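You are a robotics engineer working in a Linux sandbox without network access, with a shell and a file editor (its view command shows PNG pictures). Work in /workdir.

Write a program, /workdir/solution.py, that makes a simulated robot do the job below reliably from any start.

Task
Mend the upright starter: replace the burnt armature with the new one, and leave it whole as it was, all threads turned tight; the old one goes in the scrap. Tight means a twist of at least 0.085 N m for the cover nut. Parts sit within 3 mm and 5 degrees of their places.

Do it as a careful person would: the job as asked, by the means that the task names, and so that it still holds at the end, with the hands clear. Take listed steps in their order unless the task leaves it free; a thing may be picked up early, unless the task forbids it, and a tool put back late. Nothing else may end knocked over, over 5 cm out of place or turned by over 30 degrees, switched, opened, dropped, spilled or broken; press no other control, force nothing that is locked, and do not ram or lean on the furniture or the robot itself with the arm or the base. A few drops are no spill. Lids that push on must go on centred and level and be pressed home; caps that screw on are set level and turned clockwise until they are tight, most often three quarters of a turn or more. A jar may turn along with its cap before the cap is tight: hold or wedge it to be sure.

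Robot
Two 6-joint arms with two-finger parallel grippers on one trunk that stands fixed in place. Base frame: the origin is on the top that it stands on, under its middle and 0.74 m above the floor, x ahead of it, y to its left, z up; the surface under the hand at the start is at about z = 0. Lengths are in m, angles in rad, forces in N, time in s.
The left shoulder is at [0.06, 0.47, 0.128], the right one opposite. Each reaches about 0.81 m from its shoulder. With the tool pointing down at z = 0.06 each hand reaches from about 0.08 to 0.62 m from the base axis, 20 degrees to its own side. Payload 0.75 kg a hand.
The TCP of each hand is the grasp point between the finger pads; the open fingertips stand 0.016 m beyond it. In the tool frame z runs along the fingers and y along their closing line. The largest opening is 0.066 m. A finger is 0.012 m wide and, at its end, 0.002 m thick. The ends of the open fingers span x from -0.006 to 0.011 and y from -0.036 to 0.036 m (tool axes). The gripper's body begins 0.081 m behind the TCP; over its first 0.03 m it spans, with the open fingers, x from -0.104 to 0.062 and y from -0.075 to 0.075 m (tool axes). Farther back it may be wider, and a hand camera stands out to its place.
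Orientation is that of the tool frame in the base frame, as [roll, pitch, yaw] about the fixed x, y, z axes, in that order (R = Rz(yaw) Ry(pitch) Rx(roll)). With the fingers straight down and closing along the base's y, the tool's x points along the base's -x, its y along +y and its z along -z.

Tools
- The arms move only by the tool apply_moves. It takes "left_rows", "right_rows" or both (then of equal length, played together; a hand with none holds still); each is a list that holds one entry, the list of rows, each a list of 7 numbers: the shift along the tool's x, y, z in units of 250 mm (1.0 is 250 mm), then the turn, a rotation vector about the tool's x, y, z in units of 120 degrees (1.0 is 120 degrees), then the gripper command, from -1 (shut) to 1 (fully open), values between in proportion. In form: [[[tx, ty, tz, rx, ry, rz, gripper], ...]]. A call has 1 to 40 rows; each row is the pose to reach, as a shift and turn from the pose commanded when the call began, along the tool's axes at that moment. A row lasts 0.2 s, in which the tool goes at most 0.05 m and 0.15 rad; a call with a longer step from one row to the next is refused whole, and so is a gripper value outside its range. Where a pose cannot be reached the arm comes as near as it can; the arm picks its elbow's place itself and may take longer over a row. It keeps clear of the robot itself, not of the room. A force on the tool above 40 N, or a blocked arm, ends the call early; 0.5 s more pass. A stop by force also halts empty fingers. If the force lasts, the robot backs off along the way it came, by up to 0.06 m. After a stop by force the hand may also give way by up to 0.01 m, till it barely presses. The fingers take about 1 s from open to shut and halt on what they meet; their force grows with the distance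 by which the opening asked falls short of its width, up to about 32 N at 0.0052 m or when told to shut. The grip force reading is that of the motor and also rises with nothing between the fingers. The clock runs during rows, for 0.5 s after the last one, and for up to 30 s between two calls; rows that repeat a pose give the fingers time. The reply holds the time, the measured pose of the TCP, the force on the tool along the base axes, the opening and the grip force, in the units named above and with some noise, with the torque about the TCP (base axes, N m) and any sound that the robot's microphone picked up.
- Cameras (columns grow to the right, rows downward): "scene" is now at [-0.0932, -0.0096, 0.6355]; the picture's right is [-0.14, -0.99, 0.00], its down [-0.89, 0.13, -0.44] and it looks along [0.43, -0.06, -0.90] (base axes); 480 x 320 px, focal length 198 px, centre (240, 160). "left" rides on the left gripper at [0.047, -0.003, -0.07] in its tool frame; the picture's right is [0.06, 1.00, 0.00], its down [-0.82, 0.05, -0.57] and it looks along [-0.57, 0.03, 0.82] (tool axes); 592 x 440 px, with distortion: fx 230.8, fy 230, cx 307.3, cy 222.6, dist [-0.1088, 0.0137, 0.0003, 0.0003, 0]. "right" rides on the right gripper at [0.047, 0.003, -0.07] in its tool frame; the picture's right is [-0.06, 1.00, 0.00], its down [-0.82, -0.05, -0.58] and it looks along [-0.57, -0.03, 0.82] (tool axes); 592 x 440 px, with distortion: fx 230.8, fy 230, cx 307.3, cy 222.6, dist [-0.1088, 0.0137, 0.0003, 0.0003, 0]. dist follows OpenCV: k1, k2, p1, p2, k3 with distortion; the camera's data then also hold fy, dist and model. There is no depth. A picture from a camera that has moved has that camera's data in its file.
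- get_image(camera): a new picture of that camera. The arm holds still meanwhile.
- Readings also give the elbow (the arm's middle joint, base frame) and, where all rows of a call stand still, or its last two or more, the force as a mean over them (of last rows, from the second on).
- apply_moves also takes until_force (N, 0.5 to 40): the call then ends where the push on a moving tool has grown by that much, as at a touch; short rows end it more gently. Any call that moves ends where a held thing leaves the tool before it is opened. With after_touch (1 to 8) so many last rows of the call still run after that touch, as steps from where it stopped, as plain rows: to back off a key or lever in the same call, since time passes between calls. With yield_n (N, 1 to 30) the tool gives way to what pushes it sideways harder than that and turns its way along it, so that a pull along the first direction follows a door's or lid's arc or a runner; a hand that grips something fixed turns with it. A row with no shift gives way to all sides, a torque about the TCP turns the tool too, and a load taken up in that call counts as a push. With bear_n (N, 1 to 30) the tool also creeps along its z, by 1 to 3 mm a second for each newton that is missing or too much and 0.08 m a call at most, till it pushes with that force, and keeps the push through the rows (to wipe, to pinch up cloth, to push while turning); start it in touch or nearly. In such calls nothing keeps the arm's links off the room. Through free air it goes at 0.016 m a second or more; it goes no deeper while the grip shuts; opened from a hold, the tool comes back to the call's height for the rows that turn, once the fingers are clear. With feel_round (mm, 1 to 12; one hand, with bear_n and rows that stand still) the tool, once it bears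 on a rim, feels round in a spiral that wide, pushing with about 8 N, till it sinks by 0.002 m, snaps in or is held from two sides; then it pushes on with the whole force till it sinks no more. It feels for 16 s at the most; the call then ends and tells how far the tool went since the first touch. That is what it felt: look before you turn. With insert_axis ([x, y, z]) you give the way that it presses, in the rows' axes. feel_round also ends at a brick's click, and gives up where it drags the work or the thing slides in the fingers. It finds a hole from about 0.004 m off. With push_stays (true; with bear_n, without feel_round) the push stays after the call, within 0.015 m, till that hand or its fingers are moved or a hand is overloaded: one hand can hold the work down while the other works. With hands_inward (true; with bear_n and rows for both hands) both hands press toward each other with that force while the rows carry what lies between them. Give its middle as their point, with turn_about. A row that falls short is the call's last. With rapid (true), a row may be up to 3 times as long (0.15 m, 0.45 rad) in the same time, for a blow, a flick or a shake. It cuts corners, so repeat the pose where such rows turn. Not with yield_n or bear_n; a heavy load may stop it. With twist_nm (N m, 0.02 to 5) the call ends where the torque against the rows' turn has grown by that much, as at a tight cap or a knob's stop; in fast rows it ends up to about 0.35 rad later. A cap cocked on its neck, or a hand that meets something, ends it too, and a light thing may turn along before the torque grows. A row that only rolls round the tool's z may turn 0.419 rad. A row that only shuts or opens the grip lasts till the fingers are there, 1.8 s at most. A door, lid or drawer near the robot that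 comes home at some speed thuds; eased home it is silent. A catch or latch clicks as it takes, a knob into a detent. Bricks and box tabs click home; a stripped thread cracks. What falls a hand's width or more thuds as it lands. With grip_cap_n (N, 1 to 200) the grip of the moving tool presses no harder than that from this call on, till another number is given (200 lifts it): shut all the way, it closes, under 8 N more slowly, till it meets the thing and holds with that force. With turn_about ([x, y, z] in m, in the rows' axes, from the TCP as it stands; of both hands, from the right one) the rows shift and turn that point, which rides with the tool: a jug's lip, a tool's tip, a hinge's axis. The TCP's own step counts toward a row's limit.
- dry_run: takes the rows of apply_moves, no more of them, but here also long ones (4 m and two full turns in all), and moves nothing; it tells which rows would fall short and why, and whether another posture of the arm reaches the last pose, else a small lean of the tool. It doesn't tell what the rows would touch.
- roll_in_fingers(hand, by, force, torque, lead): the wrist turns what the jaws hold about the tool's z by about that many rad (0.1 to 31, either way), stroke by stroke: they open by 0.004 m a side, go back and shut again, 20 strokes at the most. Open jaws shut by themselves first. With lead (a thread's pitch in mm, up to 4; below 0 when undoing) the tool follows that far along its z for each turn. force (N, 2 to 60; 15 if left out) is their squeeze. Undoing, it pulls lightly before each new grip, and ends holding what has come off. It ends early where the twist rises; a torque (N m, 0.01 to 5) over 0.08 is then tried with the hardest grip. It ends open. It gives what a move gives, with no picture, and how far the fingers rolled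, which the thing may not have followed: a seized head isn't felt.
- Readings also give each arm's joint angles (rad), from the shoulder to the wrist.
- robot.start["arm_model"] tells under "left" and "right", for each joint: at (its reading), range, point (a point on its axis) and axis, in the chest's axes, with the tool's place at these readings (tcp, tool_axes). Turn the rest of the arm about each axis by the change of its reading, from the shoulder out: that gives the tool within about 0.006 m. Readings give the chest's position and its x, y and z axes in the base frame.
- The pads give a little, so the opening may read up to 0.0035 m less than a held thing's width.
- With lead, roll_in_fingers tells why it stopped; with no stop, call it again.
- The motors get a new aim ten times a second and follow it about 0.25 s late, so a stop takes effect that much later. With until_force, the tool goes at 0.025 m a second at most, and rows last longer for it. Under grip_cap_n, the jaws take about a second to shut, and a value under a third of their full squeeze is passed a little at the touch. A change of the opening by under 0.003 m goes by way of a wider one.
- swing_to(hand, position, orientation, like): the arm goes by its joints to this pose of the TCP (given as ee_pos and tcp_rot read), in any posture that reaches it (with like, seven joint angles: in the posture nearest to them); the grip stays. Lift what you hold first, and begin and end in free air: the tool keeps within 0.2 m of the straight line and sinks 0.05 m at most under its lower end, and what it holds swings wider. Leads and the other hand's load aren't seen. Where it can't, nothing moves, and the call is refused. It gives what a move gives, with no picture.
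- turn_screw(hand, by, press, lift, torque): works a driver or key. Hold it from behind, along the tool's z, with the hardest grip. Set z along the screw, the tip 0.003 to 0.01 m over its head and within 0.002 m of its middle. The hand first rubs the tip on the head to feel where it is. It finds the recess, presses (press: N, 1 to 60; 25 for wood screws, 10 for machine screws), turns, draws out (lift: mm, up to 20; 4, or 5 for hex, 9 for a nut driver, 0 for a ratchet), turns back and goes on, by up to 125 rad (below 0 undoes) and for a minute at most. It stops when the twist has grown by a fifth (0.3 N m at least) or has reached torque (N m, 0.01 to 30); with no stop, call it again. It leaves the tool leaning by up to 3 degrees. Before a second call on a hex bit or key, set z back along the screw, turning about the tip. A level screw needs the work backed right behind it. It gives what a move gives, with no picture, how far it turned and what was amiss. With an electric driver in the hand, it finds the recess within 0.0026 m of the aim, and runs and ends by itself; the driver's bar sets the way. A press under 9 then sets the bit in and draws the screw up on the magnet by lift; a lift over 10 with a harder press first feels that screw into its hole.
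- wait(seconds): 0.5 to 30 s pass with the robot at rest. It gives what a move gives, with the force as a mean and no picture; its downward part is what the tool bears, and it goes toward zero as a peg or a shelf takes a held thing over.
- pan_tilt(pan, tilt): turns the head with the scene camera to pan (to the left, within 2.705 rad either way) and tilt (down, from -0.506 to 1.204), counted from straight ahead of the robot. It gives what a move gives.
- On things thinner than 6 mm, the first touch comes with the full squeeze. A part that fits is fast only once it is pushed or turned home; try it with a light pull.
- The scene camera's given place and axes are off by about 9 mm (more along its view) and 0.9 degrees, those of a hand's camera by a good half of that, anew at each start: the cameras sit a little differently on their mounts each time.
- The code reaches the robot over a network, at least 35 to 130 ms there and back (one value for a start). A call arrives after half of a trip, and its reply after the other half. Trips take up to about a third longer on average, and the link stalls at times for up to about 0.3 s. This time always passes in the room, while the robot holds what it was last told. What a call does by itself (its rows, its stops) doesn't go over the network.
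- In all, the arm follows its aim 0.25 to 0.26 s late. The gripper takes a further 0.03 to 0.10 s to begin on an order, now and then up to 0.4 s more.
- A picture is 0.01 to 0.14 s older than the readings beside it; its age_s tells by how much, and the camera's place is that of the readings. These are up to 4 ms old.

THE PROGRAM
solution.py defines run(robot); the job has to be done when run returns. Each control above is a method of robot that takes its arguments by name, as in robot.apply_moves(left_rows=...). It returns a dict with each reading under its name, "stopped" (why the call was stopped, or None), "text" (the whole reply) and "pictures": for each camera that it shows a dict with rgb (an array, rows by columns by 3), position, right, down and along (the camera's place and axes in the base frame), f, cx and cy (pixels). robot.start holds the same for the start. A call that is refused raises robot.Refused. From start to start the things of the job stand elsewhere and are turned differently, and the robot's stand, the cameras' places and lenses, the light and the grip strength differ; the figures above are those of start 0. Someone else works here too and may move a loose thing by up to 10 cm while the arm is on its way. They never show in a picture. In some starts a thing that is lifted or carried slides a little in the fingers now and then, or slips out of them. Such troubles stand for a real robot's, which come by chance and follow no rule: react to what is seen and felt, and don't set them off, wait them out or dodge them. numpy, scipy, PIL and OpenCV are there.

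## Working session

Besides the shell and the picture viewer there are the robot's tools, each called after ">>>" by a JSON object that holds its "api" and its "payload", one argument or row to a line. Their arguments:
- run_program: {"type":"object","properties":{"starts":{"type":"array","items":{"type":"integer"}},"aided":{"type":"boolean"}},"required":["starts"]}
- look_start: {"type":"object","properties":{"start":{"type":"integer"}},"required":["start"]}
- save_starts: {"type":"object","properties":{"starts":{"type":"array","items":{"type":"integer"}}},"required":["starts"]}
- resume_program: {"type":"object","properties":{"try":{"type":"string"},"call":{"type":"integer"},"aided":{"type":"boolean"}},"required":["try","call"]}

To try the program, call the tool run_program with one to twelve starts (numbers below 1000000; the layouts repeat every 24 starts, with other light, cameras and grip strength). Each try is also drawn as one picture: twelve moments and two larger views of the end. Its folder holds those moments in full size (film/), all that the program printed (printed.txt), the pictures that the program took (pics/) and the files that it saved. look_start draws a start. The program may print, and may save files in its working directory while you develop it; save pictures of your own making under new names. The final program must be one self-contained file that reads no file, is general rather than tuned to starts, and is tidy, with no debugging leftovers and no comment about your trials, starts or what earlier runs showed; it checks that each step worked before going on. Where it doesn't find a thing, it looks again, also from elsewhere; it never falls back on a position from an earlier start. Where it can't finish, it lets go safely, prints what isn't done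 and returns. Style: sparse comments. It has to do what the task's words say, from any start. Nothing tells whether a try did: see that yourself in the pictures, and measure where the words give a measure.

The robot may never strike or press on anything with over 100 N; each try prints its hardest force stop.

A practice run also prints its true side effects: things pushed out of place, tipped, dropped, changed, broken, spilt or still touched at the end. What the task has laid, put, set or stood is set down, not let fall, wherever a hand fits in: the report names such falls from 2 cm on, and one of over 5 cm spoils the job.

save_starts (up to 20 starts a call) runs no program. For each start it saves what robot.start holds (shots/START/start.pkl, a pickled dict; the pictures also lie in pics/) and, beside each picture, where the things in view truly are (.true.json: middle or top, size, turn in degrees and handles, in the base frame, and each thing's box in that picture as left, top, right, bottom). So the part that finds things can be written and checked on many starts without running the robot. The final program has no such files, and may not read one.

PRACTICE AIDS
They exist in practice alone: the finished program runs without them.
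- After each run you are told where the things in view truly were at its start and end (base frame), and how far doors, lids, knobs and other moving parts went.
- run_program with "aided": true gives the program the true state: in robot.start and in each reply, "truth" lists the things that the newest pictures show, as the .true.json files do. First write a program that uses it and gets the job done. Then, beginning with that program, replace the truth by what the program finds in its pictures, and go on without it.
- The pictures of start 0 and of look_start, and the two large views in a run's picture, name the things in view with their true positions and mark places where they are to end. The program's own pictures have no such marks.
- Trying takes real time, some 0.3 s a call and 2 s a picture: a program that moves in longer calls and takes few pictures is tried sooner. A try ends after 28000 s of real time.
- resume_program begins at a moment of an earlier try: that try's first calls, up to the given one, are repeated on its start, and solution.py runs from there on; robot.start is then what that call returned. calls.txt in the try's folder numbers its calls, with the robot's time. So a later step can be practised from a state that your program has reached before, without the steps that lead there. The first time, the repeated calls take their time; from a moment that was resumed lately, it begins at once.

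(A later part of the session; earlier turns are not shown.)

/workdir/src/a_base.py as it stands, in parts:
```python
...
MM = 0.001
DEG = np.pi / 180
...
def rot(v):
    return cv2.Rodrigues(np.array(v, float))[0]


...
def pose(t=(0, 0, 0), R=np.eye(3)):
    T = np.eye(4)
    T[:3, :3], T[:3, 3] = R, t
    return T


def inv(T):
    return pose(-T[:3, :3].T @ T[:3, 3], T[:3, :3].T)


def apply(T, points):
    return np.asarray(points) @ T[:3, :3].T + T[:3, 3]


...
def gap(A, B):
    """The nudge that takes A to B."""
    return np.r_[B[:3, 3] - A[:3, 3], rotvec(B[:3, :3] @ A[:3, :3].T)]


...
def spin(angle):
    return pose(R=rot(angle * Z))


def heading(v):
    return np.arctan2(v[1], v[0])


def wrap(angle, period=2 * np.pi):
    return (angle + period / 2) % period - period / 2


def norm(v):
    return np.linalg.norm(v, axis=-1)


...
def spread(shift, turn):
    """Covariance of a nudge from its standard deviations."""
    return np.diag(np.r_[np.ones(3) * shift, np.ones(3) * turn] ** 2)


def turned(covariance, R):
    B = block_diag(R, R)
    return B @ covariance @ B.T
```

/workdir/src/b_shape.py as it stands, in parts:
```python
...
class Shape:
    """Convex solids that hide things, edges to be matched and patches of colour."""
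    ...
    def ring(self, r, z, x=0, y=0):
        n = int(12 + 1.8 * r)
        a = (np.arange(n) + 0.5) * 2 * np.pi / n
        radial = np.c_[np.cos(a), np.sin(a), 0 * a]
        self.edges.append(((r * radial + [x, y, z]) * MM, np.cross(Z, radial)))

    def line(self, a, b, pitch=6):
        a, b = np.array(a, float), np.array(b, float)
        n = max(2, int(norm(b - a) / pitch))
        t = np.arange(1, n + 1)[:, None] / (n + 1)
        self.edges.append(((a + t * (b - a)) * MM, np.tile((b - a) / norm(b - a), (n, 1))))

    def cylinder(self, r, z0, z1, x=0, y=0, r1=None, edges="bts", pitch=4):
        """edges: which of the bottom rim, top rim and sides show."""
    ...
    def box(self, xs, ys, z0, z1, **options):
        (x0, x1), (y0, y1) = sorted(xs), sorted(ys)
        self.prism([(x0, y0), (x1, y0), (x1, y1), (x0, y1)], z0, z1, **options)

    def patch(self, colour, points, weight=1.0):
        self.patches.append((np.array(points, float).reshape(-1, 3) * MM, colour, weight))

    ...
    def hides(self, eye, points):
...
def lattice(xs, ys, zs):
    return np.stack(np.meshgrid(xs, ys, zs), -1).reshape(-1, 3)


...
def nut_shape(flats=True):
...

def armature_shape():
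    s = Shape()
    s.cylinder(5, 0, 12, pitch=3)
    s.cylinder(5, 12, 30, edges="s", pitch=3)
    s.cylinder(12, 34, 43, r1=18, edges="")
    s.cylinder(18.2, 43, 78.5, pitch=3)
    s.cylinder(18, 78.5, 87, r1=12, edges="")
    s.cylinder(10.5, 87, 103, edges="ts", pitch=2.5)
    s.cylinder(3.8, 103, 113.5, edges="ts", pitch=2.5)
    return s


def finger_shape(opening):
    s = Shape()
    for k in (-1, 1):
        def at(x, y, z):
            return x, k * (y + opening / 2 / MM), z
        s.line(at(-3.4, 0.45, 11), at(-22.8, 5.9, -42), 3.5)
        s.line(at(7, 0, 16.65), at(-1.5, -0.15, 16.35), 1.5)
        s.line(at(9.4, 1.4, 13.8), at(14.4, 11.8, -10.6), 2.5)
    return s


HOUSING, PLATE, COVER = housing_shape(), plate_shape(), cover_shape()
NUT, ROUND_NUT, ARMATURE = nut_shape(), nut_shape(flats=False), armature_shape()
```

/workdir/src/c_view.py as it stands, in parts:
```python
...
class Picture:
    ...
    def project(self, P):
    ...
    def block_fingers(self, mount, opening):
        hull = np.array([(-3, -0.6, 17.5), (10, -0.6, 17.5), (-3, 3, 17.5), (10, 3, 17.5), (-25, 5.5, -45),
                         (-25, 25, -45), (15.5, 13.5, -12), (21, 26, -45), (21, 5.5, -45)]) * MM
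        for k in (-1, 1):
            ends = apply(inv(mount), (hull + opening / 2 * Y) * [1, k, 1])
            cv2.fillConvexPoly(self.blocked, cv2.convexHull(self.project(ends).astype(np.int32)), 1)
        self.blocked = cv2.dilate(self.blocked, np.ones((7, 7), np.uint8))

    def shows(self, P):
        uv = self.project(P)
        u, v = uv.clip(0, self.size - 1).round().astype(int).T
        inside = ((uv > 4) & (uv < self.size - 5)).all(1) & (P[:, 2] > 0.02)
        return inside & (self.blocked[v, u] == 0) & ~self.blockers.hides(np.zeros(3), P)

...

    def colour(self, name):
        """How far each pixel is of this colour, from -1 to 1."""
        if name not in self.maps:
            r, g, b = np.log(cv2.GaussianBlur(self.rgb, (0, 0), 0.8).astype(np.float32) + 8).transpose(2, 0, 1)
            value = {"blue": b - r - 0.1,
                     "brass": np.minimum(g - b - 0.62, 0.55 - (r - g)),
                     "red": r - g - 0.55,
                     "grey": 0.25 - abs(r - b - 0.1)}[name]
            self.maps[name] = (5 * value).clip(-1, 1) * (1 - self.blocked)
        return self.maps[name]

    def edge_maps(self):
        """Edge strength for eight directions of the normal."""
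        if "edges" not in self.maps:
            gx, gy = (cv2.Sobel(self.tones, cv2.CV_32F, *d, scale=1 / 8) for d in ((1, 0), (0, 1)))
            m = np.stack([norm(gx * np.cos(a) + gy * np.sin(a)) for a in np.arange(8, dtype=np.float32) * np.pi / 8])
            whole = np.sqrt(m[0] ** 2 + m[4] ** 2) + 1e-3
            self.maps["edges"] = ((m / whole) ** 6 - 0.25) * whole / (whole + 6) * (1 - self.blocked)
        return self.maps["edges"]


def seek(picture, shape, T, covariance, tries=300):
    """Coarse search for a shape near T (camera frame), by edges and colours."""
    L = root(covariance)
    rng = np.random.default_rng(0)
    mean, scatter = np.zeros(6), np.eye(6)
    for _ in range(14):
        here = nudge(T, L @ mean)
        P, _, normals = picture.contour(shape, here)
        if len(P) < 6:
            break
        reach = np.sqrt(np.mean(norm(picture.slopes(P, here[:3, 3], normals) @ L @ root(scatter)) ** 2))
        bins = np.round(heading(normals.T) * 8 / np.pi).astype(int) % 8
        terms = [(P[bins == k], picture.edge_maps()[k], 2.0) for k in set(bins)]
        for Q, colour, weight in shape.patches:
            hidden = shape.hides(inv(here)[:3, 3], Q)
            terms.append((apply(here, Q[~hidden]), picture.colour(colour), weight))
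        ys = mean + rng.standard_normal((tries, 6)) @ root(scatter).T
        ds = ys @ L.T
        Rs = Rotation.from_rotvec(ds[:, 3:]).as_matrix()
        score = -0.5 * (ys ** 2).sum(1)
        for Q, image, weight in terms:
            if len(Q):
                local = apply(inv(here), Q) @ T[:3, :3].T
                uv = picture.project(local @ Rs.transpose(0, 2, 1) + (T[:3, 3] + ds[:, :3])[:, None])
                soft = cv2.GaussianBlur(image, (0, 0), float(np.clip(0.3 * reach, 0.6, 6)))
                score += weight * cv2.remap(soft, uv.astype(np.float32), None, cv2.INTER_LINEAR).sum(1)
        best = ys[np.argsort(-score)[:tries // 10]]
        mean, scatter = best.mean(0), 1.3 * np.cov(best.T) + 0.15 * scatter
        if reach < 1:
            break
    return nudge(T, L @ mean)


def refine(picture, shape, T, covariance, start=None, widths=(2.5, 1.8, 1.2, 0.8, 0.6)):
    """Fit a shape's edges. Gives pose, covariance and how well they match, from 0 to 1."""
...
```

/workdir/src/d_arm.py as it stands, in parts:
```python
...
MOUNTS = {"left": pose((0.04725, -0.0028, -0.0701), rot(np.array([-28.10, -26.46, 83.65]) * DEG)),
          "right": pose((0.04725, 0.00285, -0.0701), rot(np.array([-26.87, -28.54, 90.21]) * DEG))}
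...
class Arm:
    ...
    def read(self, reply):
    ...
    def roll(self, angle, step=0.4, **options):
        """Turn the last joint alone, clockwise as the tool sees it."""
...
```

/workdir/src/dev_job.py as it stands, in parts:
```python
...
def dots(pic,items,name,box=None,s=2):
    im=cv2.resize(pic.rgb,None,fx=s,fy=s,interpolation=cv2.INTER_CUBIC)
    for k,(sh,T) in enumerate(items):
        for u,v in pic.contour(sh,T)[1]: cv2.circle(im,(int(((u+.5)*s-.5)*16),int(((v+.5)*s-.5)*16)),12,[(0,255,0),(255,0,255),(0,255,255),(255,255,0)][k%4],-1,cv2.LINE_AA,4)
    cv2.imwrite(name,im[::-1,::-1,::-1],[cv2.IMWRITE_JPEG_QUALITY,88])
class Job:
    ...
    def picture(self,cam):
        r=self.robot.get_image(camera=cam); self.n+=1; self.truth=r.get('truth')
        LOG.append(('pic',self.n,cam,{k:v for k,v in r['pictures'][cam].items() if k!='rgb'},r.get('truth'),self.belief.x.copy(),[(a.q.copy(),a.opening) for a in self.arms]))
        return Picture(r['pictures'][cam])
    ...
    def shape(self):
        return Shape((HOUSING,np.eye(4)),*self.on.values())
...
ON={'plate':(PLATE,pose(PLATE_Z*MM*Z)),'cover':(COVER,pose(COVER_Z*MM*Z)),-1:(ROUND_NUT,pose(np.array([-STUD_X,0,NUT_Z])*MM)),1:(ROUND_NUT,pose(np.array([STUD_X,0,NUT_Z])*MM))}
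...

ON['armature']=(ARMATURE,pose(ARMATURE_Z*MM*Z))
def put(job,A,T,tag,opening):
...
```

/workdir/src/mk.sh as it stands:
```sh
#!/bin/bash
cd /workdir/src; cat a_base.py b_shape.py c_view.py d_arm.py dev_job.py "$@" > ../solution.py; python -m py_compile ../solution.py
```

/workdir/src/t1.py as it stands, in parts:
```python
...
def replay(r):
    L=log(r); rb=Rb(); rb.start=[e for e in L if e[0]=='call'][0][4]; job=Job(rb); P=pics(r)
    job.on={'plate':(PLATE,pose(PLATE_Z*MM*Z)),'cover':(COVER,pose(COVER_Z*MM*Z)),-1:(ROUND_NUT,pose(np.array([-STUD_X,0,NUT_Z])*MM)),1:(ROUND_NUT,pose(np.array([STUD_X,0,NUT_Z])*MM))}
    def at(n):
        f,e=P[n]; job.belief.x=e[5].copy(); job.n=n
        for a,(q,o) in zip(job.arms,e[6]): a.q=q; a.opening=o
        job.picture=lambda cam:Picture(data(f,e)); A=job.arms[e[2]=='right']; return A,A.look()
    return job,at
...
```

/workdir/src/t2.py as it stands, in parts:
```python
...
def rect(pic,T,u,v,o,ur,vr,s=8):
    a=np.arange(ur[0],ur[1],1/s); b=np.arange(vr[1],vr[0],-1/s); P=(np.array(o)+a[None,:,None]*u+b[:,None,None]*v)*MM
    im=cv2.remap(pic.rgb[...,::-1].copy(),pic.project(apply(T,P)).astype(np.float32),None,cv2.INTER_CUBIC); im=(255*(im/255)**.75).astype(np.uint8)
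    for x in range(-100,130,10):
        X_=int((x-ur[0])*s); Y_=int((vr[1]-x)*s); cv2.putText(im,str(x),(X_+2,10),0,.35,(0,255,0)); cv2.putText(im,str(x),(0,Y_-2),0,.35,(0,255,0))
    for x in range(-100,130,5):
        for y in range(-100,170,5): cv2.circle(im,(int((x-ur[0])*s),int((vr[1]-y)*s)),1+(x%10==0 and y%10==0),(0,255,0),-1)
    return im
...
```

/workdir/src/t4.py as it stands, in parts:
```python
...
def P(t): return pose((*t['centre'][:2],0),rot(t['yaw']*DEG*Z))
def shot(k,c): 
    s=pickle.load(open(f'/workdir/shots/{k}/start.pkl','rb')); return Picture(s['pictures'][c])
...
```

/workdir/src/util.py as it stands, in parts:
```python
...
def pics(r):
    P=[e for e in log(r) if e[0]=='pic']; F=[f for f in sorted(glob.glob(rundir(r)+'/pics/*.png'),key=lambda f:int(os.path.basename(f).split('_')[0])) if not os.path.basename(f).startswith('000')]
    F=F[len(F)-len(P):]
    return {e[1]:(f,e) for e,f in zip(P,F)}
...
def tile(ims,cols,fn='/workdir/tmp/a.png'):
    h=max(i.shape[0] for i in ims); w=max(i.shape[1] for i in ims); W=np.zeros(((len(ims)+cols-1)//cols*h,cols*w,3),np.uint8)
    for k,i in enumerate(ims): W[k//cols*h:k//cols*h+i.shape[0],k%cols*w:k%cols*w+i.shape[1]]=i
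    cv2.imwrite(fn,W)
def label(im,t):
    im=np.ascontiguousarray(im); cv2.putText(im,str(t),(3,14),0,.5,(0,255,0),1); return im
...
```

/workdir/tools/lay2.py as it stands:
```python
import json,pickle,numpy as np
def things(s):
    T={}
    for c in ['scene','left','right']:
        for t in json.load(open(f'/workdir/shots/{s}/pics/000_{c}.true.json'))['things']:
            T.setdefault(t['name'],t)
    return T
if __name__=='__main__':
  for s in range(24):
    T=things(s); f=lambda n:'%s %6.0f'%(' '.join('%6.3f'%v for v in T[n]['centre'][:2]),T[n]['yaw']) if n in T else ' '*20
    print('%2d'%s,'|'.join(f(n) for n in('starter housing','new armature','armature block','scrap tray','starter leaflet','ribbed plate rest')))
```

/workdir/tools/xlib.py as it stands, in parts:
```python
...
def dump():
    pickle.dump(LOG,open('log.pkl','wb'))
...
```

View /workdir/tmp/a.png

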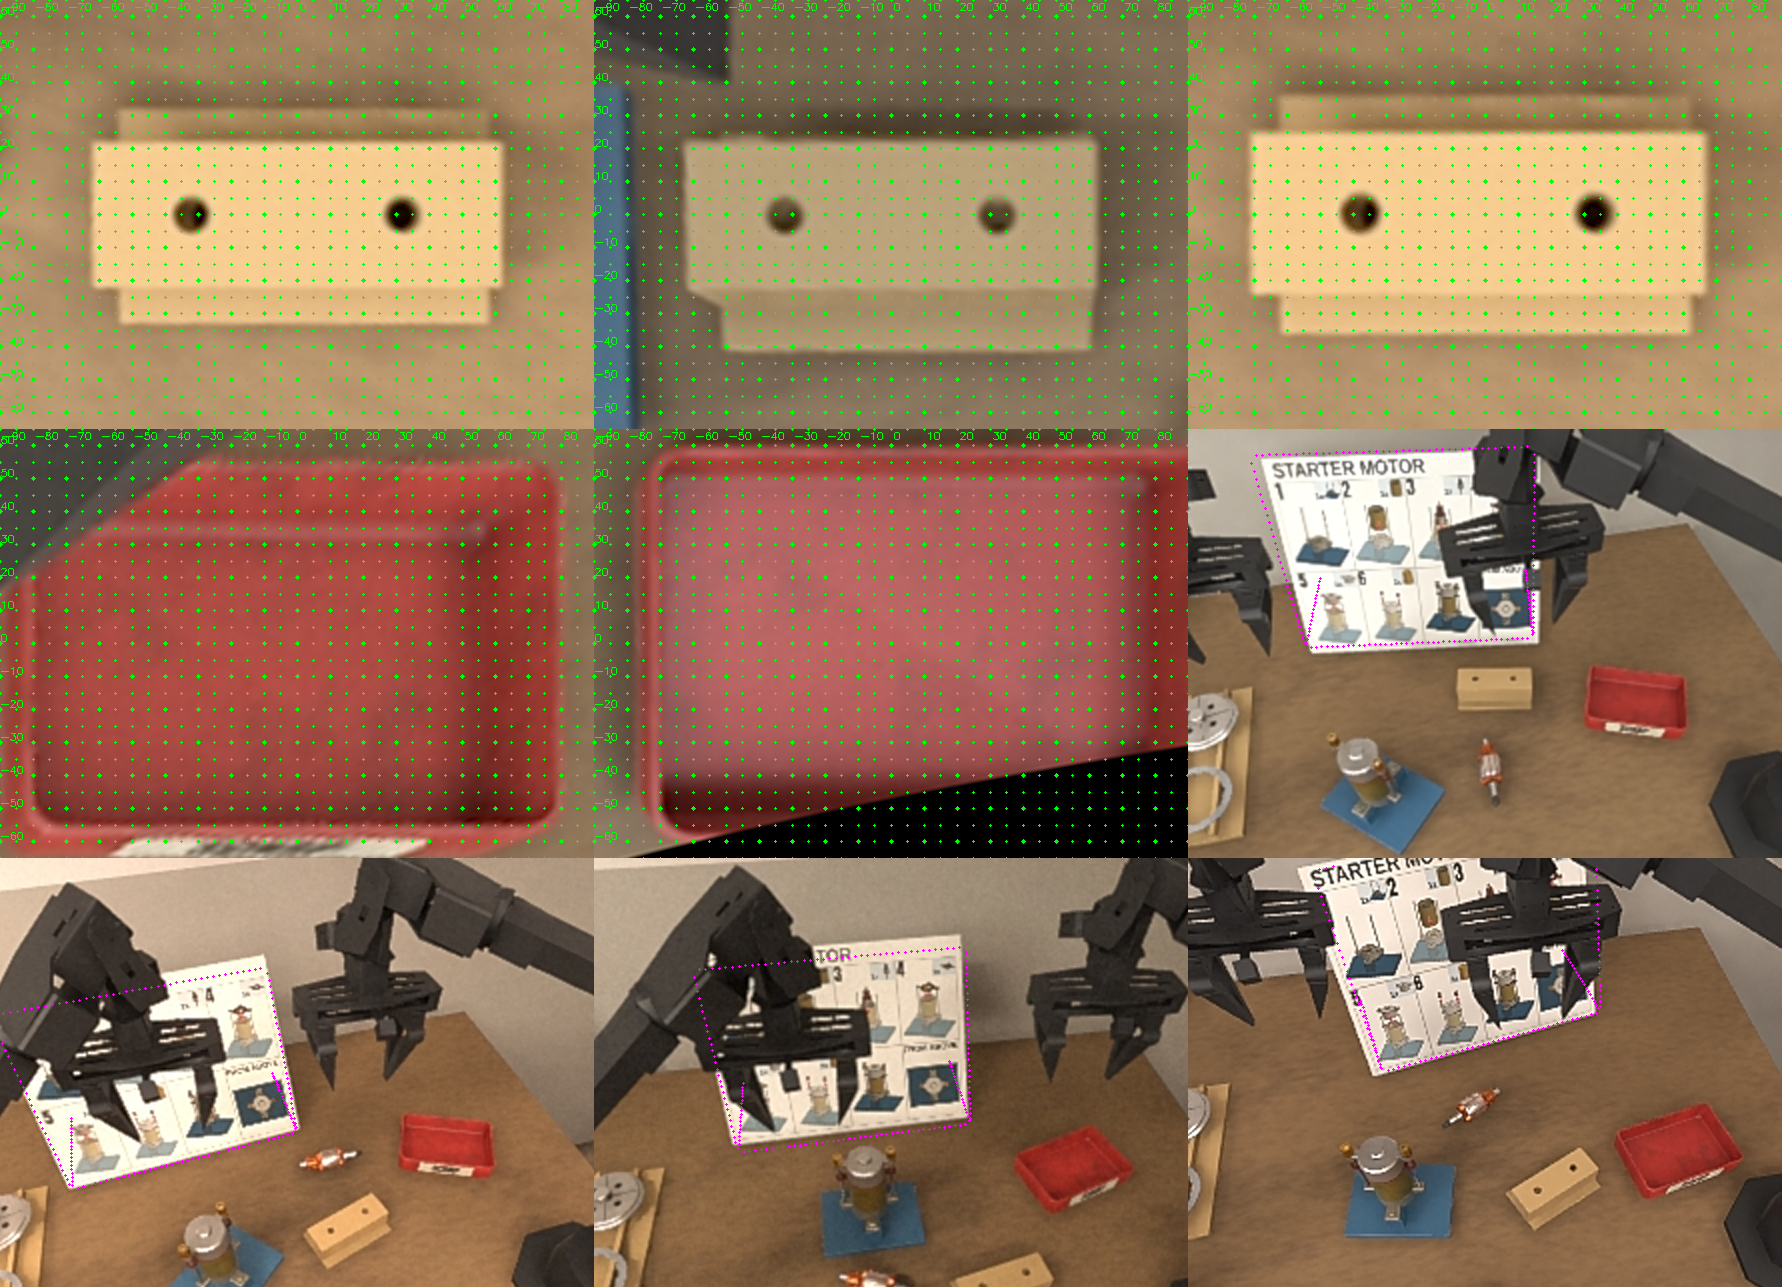

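```bash
cd /workdir/src; cat > t5.py <<'E'
from t2 import *
job,at=replay('010'); ims=[]
print([n for n in pics('010') if n>295])
u=np.array([np.cos(260*DEG),np.sin(260*DEG),0]); c=np.array([.35,.058,.0182]); W=pose(c-.057*u,np.c_[np.cross(Z,u),Z,u])
for n in [n for n in pics('010') if n>295][:3]:
    A,pic=at(n); T=inv(pic.camera)@W; C=turned(spread([5*MM,5*MM,1*MM],[.5*DEG,.5*DEG,6*DEG]),pic.camera[:3,:3].T)
    F,C,sh=refine(pic,ARMATURE,T,C,seek(pic,ARMATURE,T,C)); print(n,sh,(pic.camera@F)[:3,3],inv(F)[:3,3]); e=inv(F)[:3,3]; e[2]=0; e/=norm(e)
    ims.append(rect(pic,F,Z,np.cross(e,Z),(0,0,0),(-8,122),(-24,24),7))
from t4 import shot,things
for k,cam in ((8,'right'),(14,'right'),(18,'right')):
    pic=shot(k,cam); t=things(k)['new armature']; a=(t['yaw']+90)*DEG; u=np.array([np.cos(a),np.sin(a),0]); W=pose(np.array(t['centre'])-.057*u,np.c_[np.cross(Z,u),Z,u])
    T=inv(pic.camera)@W; C=turned(spread([20*MM,20*MM,4*MM],[1*DEG,1*DEG,4*DEG]),pic.camera[:3,:3].T)
    F,C,sh=refine(pic,ARMATURE,T,C,seek(pic,ARMATURE,T,C)); print(k,sh); e=inv(F)[:3,3]; e[2]=0; e/=norm(e)
    ims.append(rect(pic,F,Z,np.cross(e,Z),(0,0,0),(-8,122),(-24,24),7))
tile(ims,2)
E
python t5.py
```

```text
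[299, 302, 306, 310, 312, 314, 316, 319, 322, 324]
299 0.5252232842297649 [0.36 0.12 0.02] [-0.17  0.27 -0.04]
302 0.5730245134060177 [0.36 0.12 0.02] [0.   0.12 0.01]
306 0.5333346764938393 [0.36 0.12 0.02] [0.   0.12 0.05]
8 0.34352000076003925
14 0.39800177138734816
18 0.32829068096365527
```

View /workdir/tmp/a.png

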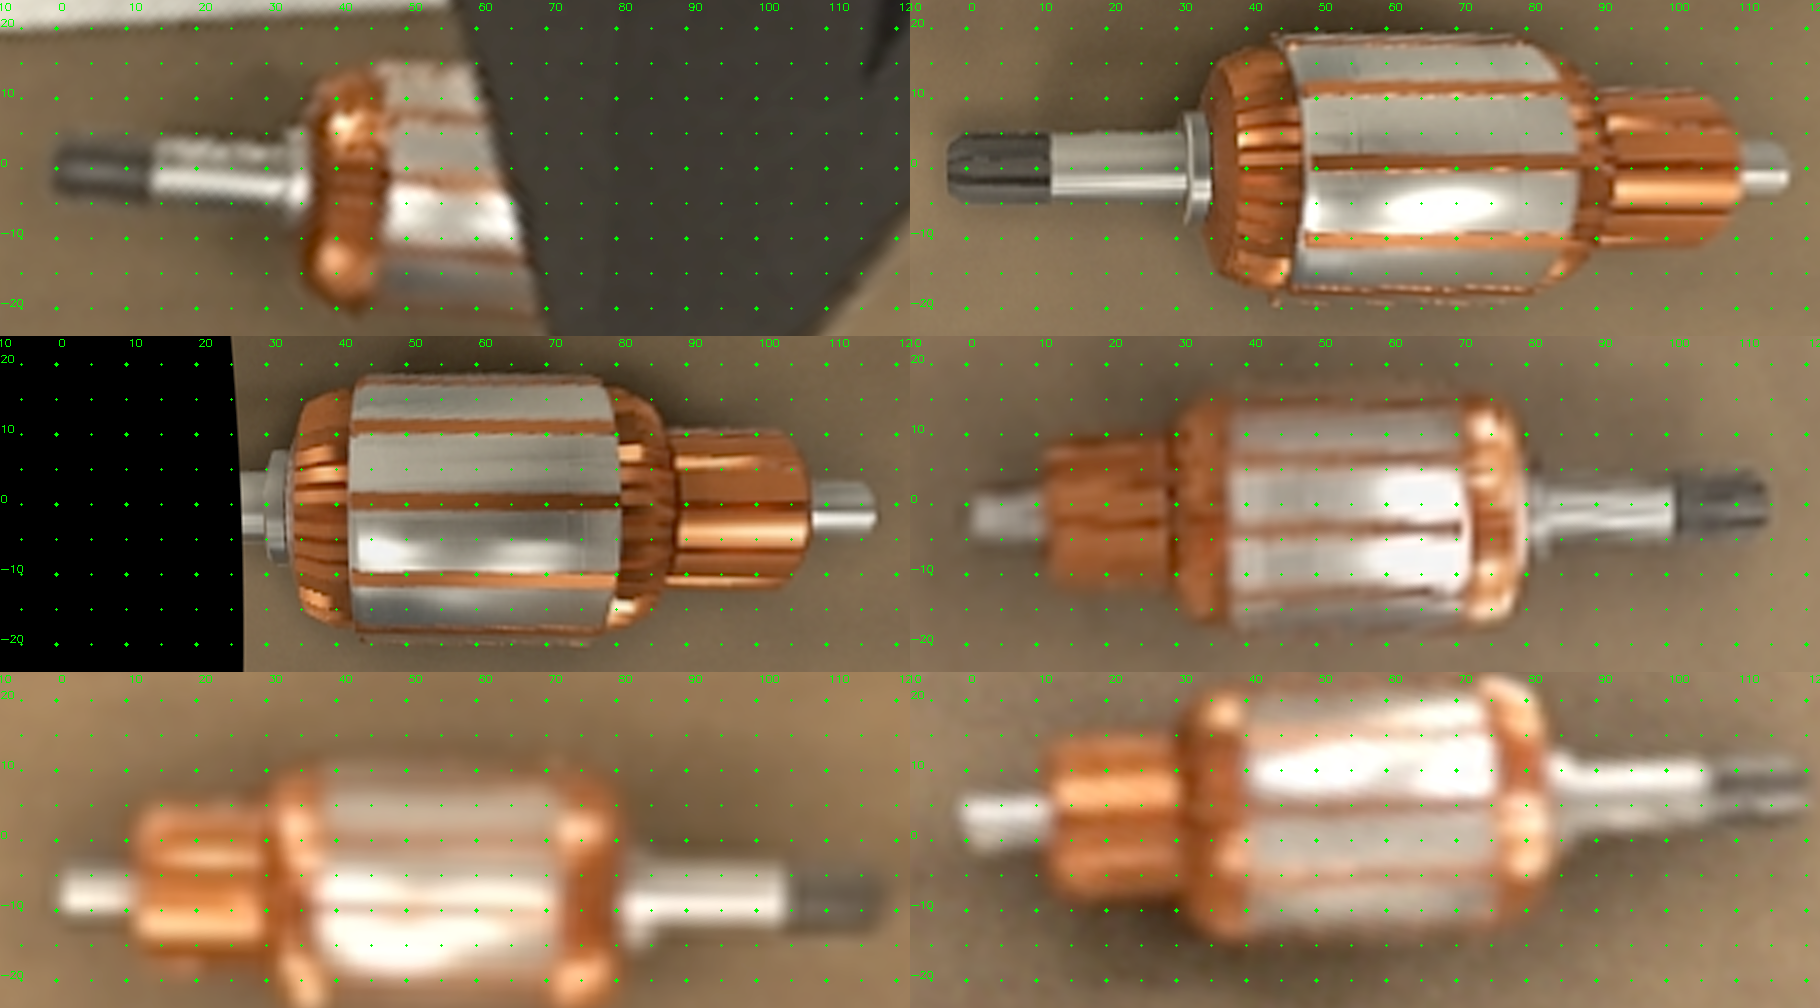

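```bash
cd /workdir/src; python - <<'E'
import re
s=open('b_shape.py').read()
a=s.index('def armature_shape'); b=s.index('def finger_shape')
s=s[:a]+'''def armature_shape(new):
    s = Shape()
    s.cylinder(4.8, 0, 14, pitch=3)
    s.cylinder(5, 14, 32, edges="s", pitch=3)
    s.cylinder(8, 32, 34, edges="b")
    s.cylinder(13, 34, 43.5, r1=17.5, edges="")
    s.cylinder(18.3, 43.5, 77.5, pitch=3)
    s.cylinder(17.5, 77.5, 86, r1=12.5, edges="")
    s.cylinder(10.9, 86, 104, edges="ts", pitch=2.5)
    s.cylinder(4, 104, 114, edges="ts", pitch=2.5)
    s.patch("grey", lattice(0, 0, [5, 11, 17, 23, 29, 109]), 1)
    if new:
        s.patch("grey", lattice([-7, 7], [-7, 7], [49, 60, 72]), 0.5)
        s.patch("copper", lattice([-5, 5], [-5, 5], [39, 82, 90, 95, 100]), 0.7)
    return s


def block_shape():
    s = Shape()
    s.box((-62, 62), (-22, 22), 4, 40, edges="t", pitch=4)
    s.box((-62, 62), (-36, 36), 0, 4, edges="t", pitch=4)
    for k in (-1, 1):
        s.ring(5.5, 40, k * 32)
    s.patch("pale", lattice([-55, -45, -18, -6, 6, 18, 45, 55], [-15, 0, 15], 40), 1)
    s.patch("pale", lattice(np.arange(-54, 55, 12), [-60, 60], 20), -0.5)
    s.patch("pale", lattice([-78, 78], [-15, 0, 15], 20), -0.5)
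    return s


def tray_shape():
    s = Shape()
    s.box((-80, 80), (-55, 55), 0, 4, edges="")
    for k in (-1, 1):
        s.box((-80, 80), (k * 51, k * 55), 0, 35, edges="")
        s.box((k * 76, k * 80), (-55, 55), 0, 35, edges="")
        s.line((-72, k * 55, 35), (72, k * 55, 35), 4)
        s.line((k * 80, -47, 35), (k * 80, 47, 35), 4)
    grid = lattice(np.arange(-104, 105, 16), np.arange(-77, 78, 14), 30)
    inside = (abs(grid[:, 0]) < 80) & (abs(grid[:, 1]) < 55)
    s.patch("red", grid[inside], 0.5)
    s.patch("red", grid[~inside], -0.5)
    return s


def leaflet_shape():
    """Its foot is the y axis, and it leans back toward x."""
    s = Shape()
    face, back = np.array([-265, 0, 134]) / 297, np.array([265, 0, 59]) / 271.5
    s.solids.append((np.array([face, back, Y, -Y, -Z, Z]), np.array([0, 188.4, 210, 210, 0, 265]) * MM))
    corners = np.array([(1, -210, 2), (1, 210, 2), (135, 210, 267), (135, -210, 267)]) + face
    for a, b in zip(corners, np.roll(corners, -1, 0)):
        s.line(a, b, 12)
    y, up = lattice(np.arange(-234, 235, 26), np.arange(-39, 200, 26), 0)[:, :2].T
    grid, inside = np.c_[up.clip(0) * 0.45 + up.clip(max=0), y, up.clip(0) * 0.89], (abs(y) < 210) & (up > 0)
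    s.patch("white", grid[inside], 0.4)
    s.patch("white", grid[~inside & (up < 100)], -0.6)
    return s


'''+s[b:]
s=s.replace('NUT, ROUND_NUT, ARMATURE = nut_shape(), nut_shape(flats=False), armature_shape()','''NUT, ROUND_NUT = nut_shape(), nut_shape(flats=False)
NEW, BURNT = armature_shape(new=True), armature_shape(new=False)
BLOCK, TRAY, LEAFLET = block_shape(), tray_shape(), leaflet_shape()
UPRIGHT, LYING = np.eye(4), pose((-0.057, 0, 0.0183), rot(90 * DEG * Y))''')
open('b_shape.py','w').write(s)
s=open('dev_job.py').read().replace("ON['armature']=(ARMATURE,","ARMATURE=NEW\nON['armature']=(ARMATURE,"); open('dev_job.py','w').write(s)
E
./mk.sh; cat > t6.py <<'E'
from t4 import *
def lc(p): return np.log(cv2.GaussianBlur(p.rgb,(0,0),.8).astype(np.float32)+8)
def samp(p,P):
    Q=apply(inv(p.camera),P); ok=p.shows(Q); u,v=p.project(Q[ok]).round().astype(int).T; r,g,b=lc(p)[v,u].T; return np.c_[r-g,g-b,g]
for k in range(24):
  T=things(k)
  for c in ('scene','right'):
    p=shot(k,c)
    if c!='scene': p.block_fingers(MOUNTS[c],.066)
    t=np.median(samp(p,lattice(np.arange(.05,.45,.01),np.arange(-.3,.25,.01),0)),0); out=[]
    for n,pts in (('starter housing',lattice([-.06,.06],[-.04,.04],.01)),('scrap tray',lattice([-.04,0,.04],[-.02,.02],.02)),('armature block',lattice([-.015,0,.015],[-.008,.008],.04)),('starter leaflet',lattice(np.arange(-.18,.18,.02),[-.07],.05))):
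        s=samp(p,apply(P(T[n]),pts)) if n in T else []
        out.append(np.median(s,0)-t if len(s) else '-')
    if c=='scene' or k%4==0: print(k,c[0],t,*out)
p=shot(0,'scene')
for uv in((232,217),(214,217),(250,217),(232,200),(222,217),(242,217),(340,185),(376,215),(376,150)):
    d=p.camera[:3,:3]@np.r_[(np.array(uv)-p.centre)/p.f,1]; print(uv,(p.camera[:3,3]-d*p.camera[2,3]/d[2])*1e3)
E
python t6.py
```

```text
0 s [0.28 0.38 4.64] [-0.59 -0.51  0.01] [ 0.8  -0.19 -0.61] [-0.03  0.05  0.49] [-0.24 -0.28  0.38]
0 r [0.23 0.33 4.54] [-0.51 -0.46 -0.09] [ 0.62 -0.11 -0.48] [-0.    0.07  0.3 ] [-0.18 -0.24  0.54]
1 s [0.29 0.39 4.47] [-0.51 -0.5   0.01] [ 0.8  -0.21 -0.73] [-0.03  0.04  0.42] -
2 s [0.28 0.32 4.78] [-0.55 -0.49 -0.08] [ 0.77 -0.2  -0.53] [-0.03  0.05  0.43] [-0.27 -0.28  0.54]
3 s [0.14 0.26 4.51] [-0.56 -0.49 -0.14] [ 0.82 -0.2  -0.58] [-0.01  0.07  0.39] [-0.2  -0.24 -0.17]
4 s [0.29 0.39 4.58] [-0.52 -0.49 -0.12] [ 0.84 -0.18 -0.7 ] [-0.02  0.06  0.4 ] [-0.26 -0.3   0.26]
4 r [0.18 0.34 4.66] [-0.34 -0.31 -0.07] [ 0.8  -0.17 -0.6 ] - [-0.18 -0.22  0.51]
5 s [0.25 0.36 4.84] [-0.57 -0.49 -0.04] [ 0.83 -0.19 -0.68] [-0.02  0.05  0.42] -
6 s [0.2  0.3  4.72] [-0.54 -0.5  -0.06] [ 0.78 -0.2  -0.68] [-0.02  0.04  0.43] [-0.21 -0.28  0.37]
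7 s [0.23 0.32 4.91] [-0.54 -0.5  -0.13] [ 0.81 -0.19 -0.67] [-0.03  0.02  0.45] [-0.23 -0.3   0.07]
8 s [0.22 0.31 4.74] [-0.52 -0.49  0.01] [ 0.77 -0.21 -0.59] [-0.03  0.06  0.32] [-0.2  -0.26  0.59]
8 r [0.22 0.32 4.6 ] [-0.48 -0.45  0.09] [ 0.79 -0.19 -0.53] [-0.02  0.08  0.43] [-0.2  -0.26  0.25]
9 s [0.18 0.26 4.75] [-0.59 -0.52  0.05] [ 0.81 -0.21 -0.61] [-0.03  0.04  0.47] [-0.19 -0.25  0.43]
10 s [0.25 0.33 4.62] [-0.56 -0.51  0.  ] [ 0.79 -0.21 -0.66] [-0.03  0.04  0.44] [-0.21 -0.27  0.62]
11 s [0.22 0.3  4.64] [-0.37 -0.39 -0.06] [ 0.74 -0.19 -0.55] [-0.02  0.07  0.42] [-0.27 -0.28  0.49]
12 s [0.27 0.34 4.63] [-0.41 -0.42  0.02] [ 0.78 -0.2  -0.56] [-0.03  0.04  0.5 ] [-0.19 -0.26  0.41]
12 r [0.24 0.29 4.52] [-0.44 -0.43 -0.04] [ 0.74 -0.19 -0.64] [-0.02  0.08  0.47] [-0.3  -0.3   0.08]
13 s [0.21 0.32 4.47] [-0.53 -0.49 -0.08] [ 0.79 -0.19 -0.62] [-0.02  0.07  0.42] [-0.2  -0.26  0.56]
14 s [0.31 0.38 4.84] [-0.59 -0.51 -0.02] [ 0.82 -0.18 -0.71] [-0.02  0.05  0.41] [-0.29 -0.3   0.43]
15 s [0.22 0.33 4.69] [-0.57 -0.51 -0.04] [ 0.75 -0.21 -0.51] [-0.03  0.04  0.48] [-0.19 -0.27  0.64]
16 s [0.28 0.34 4.54] [-0.56 -0.49  0.02] [ 0.82 -0.2  -0.64] [-0.03  0.06  0.42] [-0.25 -0.28  0.12]
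16 r [0.28 0.35 4.57] [-0.3  -0.25 -0.05] [ 0.73 -0.21 -0.52] [-0.03  0.06  0.55] [-0.26 -0.29  0.3 ]
17 s [0.21 0.31 4.73] [-0.58 -0.51 -0.06] [ 0.82 -0.2  -0.68] [-0.02  0.05  0.42] -
18 s [0.27 0.35 4.74] [-0.12 -0.16 -0.21] [ 0.79 -0.2  -0.58] [-0.02  0.07  0.38] [-0.29 -0.31  0.43]
19 s [0.24 0.38 4.69] [-0.54 -0.5   0.11] [ 0.81 -0.18 -0.69] [-0.02  0.07  0.42] [-0.25 -0.32  0.46]
20 s [0.22 0.3  4.68] [-0.22 -0.26 -0.07] [ 0.82 -0.19 -0.67] [-0.02  0.07  0.37] [-0.27 -0.3   0.54]
20 r [0.17 0.26 4.7 ] [-0.49 -0.46  0.04] [ 0.76 -0.19 -0.57] [-0.02  0.08  0.48] [-0.48 -0.42 -0.1 ]
21 s [0.16 0.3  4.68] [-0.53 -0.49 -0.07] [ 0.79 -0.2  -0.6 ] [-0.02  0.05  0.47] [-0.19 -0.26  0.66]
22 s [0.24 0.34 4.87] [-0.57 -0.51  0.02] [ 0.76 -0.2  -0.6 ] [-0.04  0.03  0.45] [-0.24 -0.34  0.47]
23 s [0.19 0.28 4.75] [-0.48 -0.45 -0.04] [ 0.79 -0.19 -0.62] [-0.03  0.04  0.43] [-0.19 -0.23  0.59]
(232, 217) [19.96 -0.51  0.  ]
(214, 217) [27.92 55.18  0.  ]
(250, 217) [ 12.   -56.19   0.  ]
(232, 200) [73.34 -7.18  0.  ]
(222, 217) [24.38 30.43  0.  ]
(242, 217) [ 15.53 -31.44   0.  ]
(340, 185) [  72.64 -372.27    0.  ]
(376, 215) [ -37.92 -448.65    0.  ]
(376, 150) [ 182.38 -550.5     0.  ]
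```

```bash
cd /workdir/src; python - <<'E'
s=open('c_view.py').read()
a=s.index('    def colour(self, name)'); b=s.index('    def edge_maps')
s=s[:a]+'''    def colour(self, name):
        """How far each pixel is of this colour, from -1 to 1. The table sets the white balance."""
        if "tint" not in self.maps:
            r, g, b = np.log(cv2.GaussianBlur(self.rgb, (0, 0), 0.8).astype(np.float32) + 8).transpose(2, 0, 1)
            tint = np.dstack([r - g, g - b, g])
            wood = (abs(r - b - 0.6) < 0.3) & (abs(r - g - 0.72 * (g - b)) < 0.15) & (g > 4)
            table = np.median(tint[wood], axis=0) if wood.mean() > 0.03 else np.float32([0.23, 0.33, 4.7])
            self.maps["tint"] = tint - table
        if name not in self.maps:
            u, v, light = self.maps["tint"].transpose(2, 0, 1)
            least = np.minimum
            value = {"blue": lambda: -0.75 - u - v,
                     "grey": lambda: 0.27 - abs(u + v + 0.5),
                     "white": lambda: least(-0.25 - u - v, light - 0.1),
                     "pale": lambda: least(0.25 - abs(u + v), light - 0.2),
                     "red": lambda: u - v - 0.55,
                     "copper": lambda: least(u + v - 0.15, least(u + 0.05, v + 0.1) * 2),
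                     "brass": lambda: least(v - 0.27, 0.32 - u),
                     "table": lambda: least(0.17 - np.hypot(u, v), 0.55 - abs(light + 0.2))}[name]()
            self.maps[name] = (5 * value).clip(-1, 1) * (1 - self.blocked)
        return self.maps[name]

    def sample(self, image, P):
        uv = self.project(P).astype(np.float32)
        rows = uv.reshape(-1, *uv.shape[-2:])
        return np.vstack([cv2.remap(image, rows[i:i + 30000], None, cv2.INTER_LINEAR)
                          for i in range(0, len(rows), 30000)]).reshape(uv.shape[:-1])

    def colours(self, shape, T):
        """The patches of a shape at T that show: points, colour map and weight."""
        eye, found = inv(T)[:3, 3], []
        for P, colour, weight in shape.patches:
            nearer = P + 0.02 * (eye - P) / norm(eye - P)[:, None]
            P = apply(T, P[~shape.hides(eye, nearer)])
            P = P[~self.blockers.hides(np.zeros(3), P)]
            if len(P):
                found.append((P, self.colour(colour), weight))
        return found

    def likeness(self, shape, T):
        """How well the colours fit, from -1 to 1."""
        terms = [(self.sample(image, P[self.shows(P)]), w) for P, image, w in self.colours(shape, T) if self.shows(P).any()]
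        return sum(w * v.sum() for v, w in terms) / max(sum(abs(w) * len(v) for v, w in terms), 1)

'''+s[b:]
s=s.replace('''        for Q, colour, weight in shape.patches:
            hidden = shape.hides(inv(here)[:3, 3], Q)
            terms.append((apply(here, Q[~hidden]), picture.colour(colour), weight))
''','''        terms += picture.colours(shape, here)
''')
s=s.replace('''                uv = picture.project(local @ Rs.transpose(0, 2, 1) + (T[:3, 3] + ds[:, :3])[:, None])
                soft = cv2.GaussianBlur(image, (0, 0), float(np.clip(0.3 * reach, 0.6, 6)))
                score += weight * cv2.remap(soft, uv.astype(np.float32), None, cv2.INTER_LINEAR).sum(1)
''','''                soft = cv2.GaussianBlur(image, (0, 0), float(np.clip(0.3 * reach, 0.6, 6)))
                moved = local @ Rs.transpose(0, 2, 1) + (T[:3, 3] + ds[:, :3])[:, None]
                score += weight * picture.sample(soft, moved).sum(1)
''')
s+='''

def match(picture, shape, T, covariance, wide=True):
    """Fit a shape near T, all in the base frame. Gives its pose and how well the edges match."""
    view = inv(picture.camera)
    T, covariance = view @ T, turned(covariance, view[:3, :3])
    found, _, share = refine(picture, shape, T, covariance, seek(picture, shape, T, covariance) if wide else None)
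    return picture.camera @ found, share


def hunt(picture, shape, rests, places, slack, turns=24, tries=4):
    """Search places on the table for a shape in any of its rests. Gives a score, the pose and the rest."""
    view, guesses = inv(picture.camera), []
    for rest in rests:
        for yaw in np.arange(turns) * 2 * np.pi / turns:
            T, score = spin(yaw) @ rest, 0
            for P, colour, weight in shape.patches:
                every = len(P) // 40 + 1
                Q = apply(view, places)[:, None] + apply(T, P[::every]) @ view[:3, :3].T
                score = score + every * weight * picture.sample(picture.colour(colour), Q).sum(1)
            guesses += [(score[i], pose(places[i]) @ T, rest) for i in np.argsort(-score)[:3]]
    guesses.sort(key=lambda guess: -guess[0])
    best = (-1, None, None)
    for _ in range(tries):
        if guesses:
            _, T, rest = guesses[0]
            guesses = [g for g in guesses if norm(gap(T, g[1]) * [50, 50, 50, 2, 2, 2]) > 1]
            T, share = match(picture, shape, T, spread([0.006, 0.006, slack], [0.5 * DEG, 0.5 * DEG, 10 * DEG]))
            best = max(best, ((share + picture.likeness(shape, view @ T)) / 2, T, rest), key=lambda b: b[0])
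    return best
'''
open('c_view.py','w').write(s)
E
./mk.sh; cat > t7.py <<'E'
from t4 import *
import time
ST=Shape((HOUSING,np.eye(4)),*[ON[k] for k in('plate','cover',-1,1)])
def grid(x,y,s): return lattice(np.arange(*x,s),np.arange(*y,s),0)
ims=[]; out={}
for k in range(24):
    T=things(k); p=shot(k,'scene'); res=[]; items=[]; t0=time.time()
    for n,sh,rest,pl,turns in (('starter housing',ST,UPRIGHT,grid((.05,.55),(-.35,.35),.012),24),('new armature',NEW,LYING,grid((0,.6),(-.5,.4),.007),24),('armature block',BLOCK,UPRIGHT,grid((0,.6),(-.5,.25),.01),24),('scrap tray',TRAY,UPRIGHT,grid((0,.6),(-.65,.3),.012),24),('starter leaflet',LEAFLET,UPRIGHT,grid((.2,.7),(-.3,.3),.015),48)):
        sc,F,_=hunt(p,sh,[rest],pl,.003,turns); place=F@inv(rest); items.append((sh,inv(p.camera)@F)); out[k,n]=place
        if n in T:
            G=P(T[n]); yaw=heading(place[:3,0])/DEG-T[n]['yaw']
            if 'leaf' in n: G=G@pose((0,-.0965,0)); yaw-=90
            if n=='new armature': yaw-=90
            res.append('%.2f %4.0f %4.0f %4.0f'%(sc,*((place-G)[:2,3]*1e3),wrap(yaw,180)))
        else: res.append('%.2f      -        '%sc)
    print('%2d'%k,' | '.join(res),'%.1fs'%(time.time()-t0)); dots(p,items,'/workdir/tmp/s.png'); ims.append(cv2.resize(cv2.imread('/workdir/tmp/s.png')[::-1,::-1][100:520,160:800],None,fx=.7,fy=.7,interpolation=cv2.INTER_AREA))
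tile(ims,4); pickle.dump(out,open('/workdir/tmp/found.pkl','wb'))
E
python t7.py
```

```text
 0 0.68    7   -0    0 | 0.57   54  -37  -89 | 0.94    7   -3    0 | 0.87    9   -8    1 | 0.50  193  240  -83 5.1s
 1 0.64   -9    5   -0 | 0.59   -6    4   -0 | 0.89  -11    5    0 | 0.86   -7    3    1 | 0.55      -         5.1s
 2 0.62   15    1    1 | 0.35  317  130  -18 | 0.93    9    3    0 | 0.89    5   11    1 | 0.63    7   -0    2 3.7s
 3 0.64   14    0    1 | 0.54   15   -2    0 | 0.95   13    1    0 | 0.91   16    5   -0 | 0.46   73  137   89 4.1s
 4 0.60   13    8   -0 | 0.54   14    7   -1 | 0.95   10    6   -1 | 0.86   14    2    0 | 0.56  170 -236   78 4.9s
 5 0.67   10    2    0 | 0.51  272  190  -12 | 0.78   11   -0    0 | 0.89   16   -7    1 | 0.61      -         4.7s
 6 0.59   11   -8   -1 | 0.30   43   42  -13 | 0.92    7   -8    0 | 0.88    7   -8   -0 | 0.50  112  217   81 5.1s
 7 0.59    3    6    1 | 0.31  246  -91   75 | 0.97    5    3    1 | 0.89   15    2    2 | 0.40  159   64  -84 4.6s
 8 0.62   -6   -3   -1 | 0.43   -9   -2   -1 | 0.84  -15   -3   -0 | 0.90  -14    1    1 | 0.60  165  221  -71 4.4s
 9 0.68   10    7    1 | 0.33  -68  -18  -11 | 0.94    6   10   -0 | 0.89    3   14    1 | 0.61    2    3    1 5.3s
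10 0.67   -3   -0   -0 | 0.53   33  -42   69 | 0.87   -7    4   -0 | 0.80   -9    6    0 | 0.63   -1   -4    3 5.9s
11 0.61   14    4    0 | 0.31  336  151   18 | 0.81   14    2    0 | 0.90   14   -2    0 | 0.43  207 -191  -79 5.2s
12 0.71  -10   15    0 | 0.48   -3   16    2 | 0.97   -9   13    0 | 0.88   -7   13    1 | 0.63   77  255  -87 5.2s
13 0.63    7   -9   -1 | 0.60    3  -10   -1 | 0.94   -0   -7   -0 | 0.83   -8    3   -1 | 0.48  153  130  -88 4.1s
14 0.63   -6   -1   -0 | 0.60    4   -6    1 | 0.93   -3   -4   -0 | 0.83    2   -8    1 | 0.57  224 -236   82 5.4s
15 0.63   -5    2    0 | 0.57   -5    3    0 | 0.97   -6    2    1 | 0.89   -6    3   -1 | 0.62   -6    0    1 4.7s
16 0.69   16   -1   -0 | 0.53   17   -2   -1 | 0.94   15   -1   -1 | 0.88   11    3   -0 | 0.65  192 -252   83 4.8s
17 0.60    9   -0   -1 | 0.38 -396  563   60 | 0.96    4    2    0 | 0.85   -2   12   -0 | 0.53      -         4.7s
18 0.61    3   18    2 | 0.63    6   12   -1 | 0.85    5   11   -1 | 0.91    3    5    0 | 0.51   21   27   -3 5.5s
19 0.69   10    8    1 | 0.66   15    5    1 | 0.84   13    9    1 | 0.87   18    7    1 | 0.51  181  155  -80 4.3s
20 0.65   16    2    0 | 0.56   25   -2   -0 | 0.88   17   -1    0 | 0.85   20   -7    0 | 0.71   32   10   -0 4.5s
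21 0.58   -4   -7   -1 | 0.51   -4   -5   -1 | 0.98   -7   -4    0 | 0.76  -13    7    1 | 0.48  146  140  -86 5.5s
22 0.67   -1   -2    0 | 0.62   12   -2    0 | 0.94    4   -3    1 | 0.86   10   -9    2 | 0.49  136  162  -83 5.2s
23 0.65   -9   -8    1 | 0.51   -7   -9    0 | 0.90   -9   -6    1 | 0.83  -11    2    0 | 0.46  136  117   90 4.7s
```

```bash
cd /workdir/src; cat > t8.py <<'E'
from t4 import *
ims=[]
for k in (0,2,5,6,7,9,11,17,1,14):
    p=shot(k,'scene'); c=np.array(things(k)['new armature']['centre']); u,v=p.project(apply(inv(p.camera),c)).astype(int); p.colour('grey')
    sl=np.s_[v-24:v+24,u-24:u+24]; t=p.maps['tint'][sl]
    g=lambda m:np.repeat((127+127*m.clip(-1,1)).astype(np.uint8)[...,None],3,2)
    ims.append(label(cv2.resize(np.hstack([p.rgb[sl][...,::-1],g(2*t[...,0]),g(2*t[...,1]),g(p.colour('copper')[sl]),g(p.colour('grey')[sl])]),None,fx=3.5,fy=3.5,interpolation=cv2.INTER_NEAREST),k))
    print(k,np.sort(t[...,0].ravel())[[-5,-15,-30]],t[...,1].ravel()[np.argsort(t[...,0].ravel())[-20:]].mean())
tile(ims,2)
E
python t8.py
```

```text
0 [0.51 0.37 0.31] 0.26920435
2 [0.37 0.33 0.29] 0.23557086
5 [0.45 0.41 0.32] 0.3151899
6 [0.27 0.2  0.16] 0.115969755
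7 [0.35 0.29 0.24] 0.20308891
9 [0.43 0.36 0.29] 0.32871515
11 [0.44 0.38 0.29] 0.3648064
17 [0.22 0.17 0.14] 0.09321263
1 [0.47 0.44 0.39] 0.34925833
14 [0.35 0.31 0.25] 0.2428483
```

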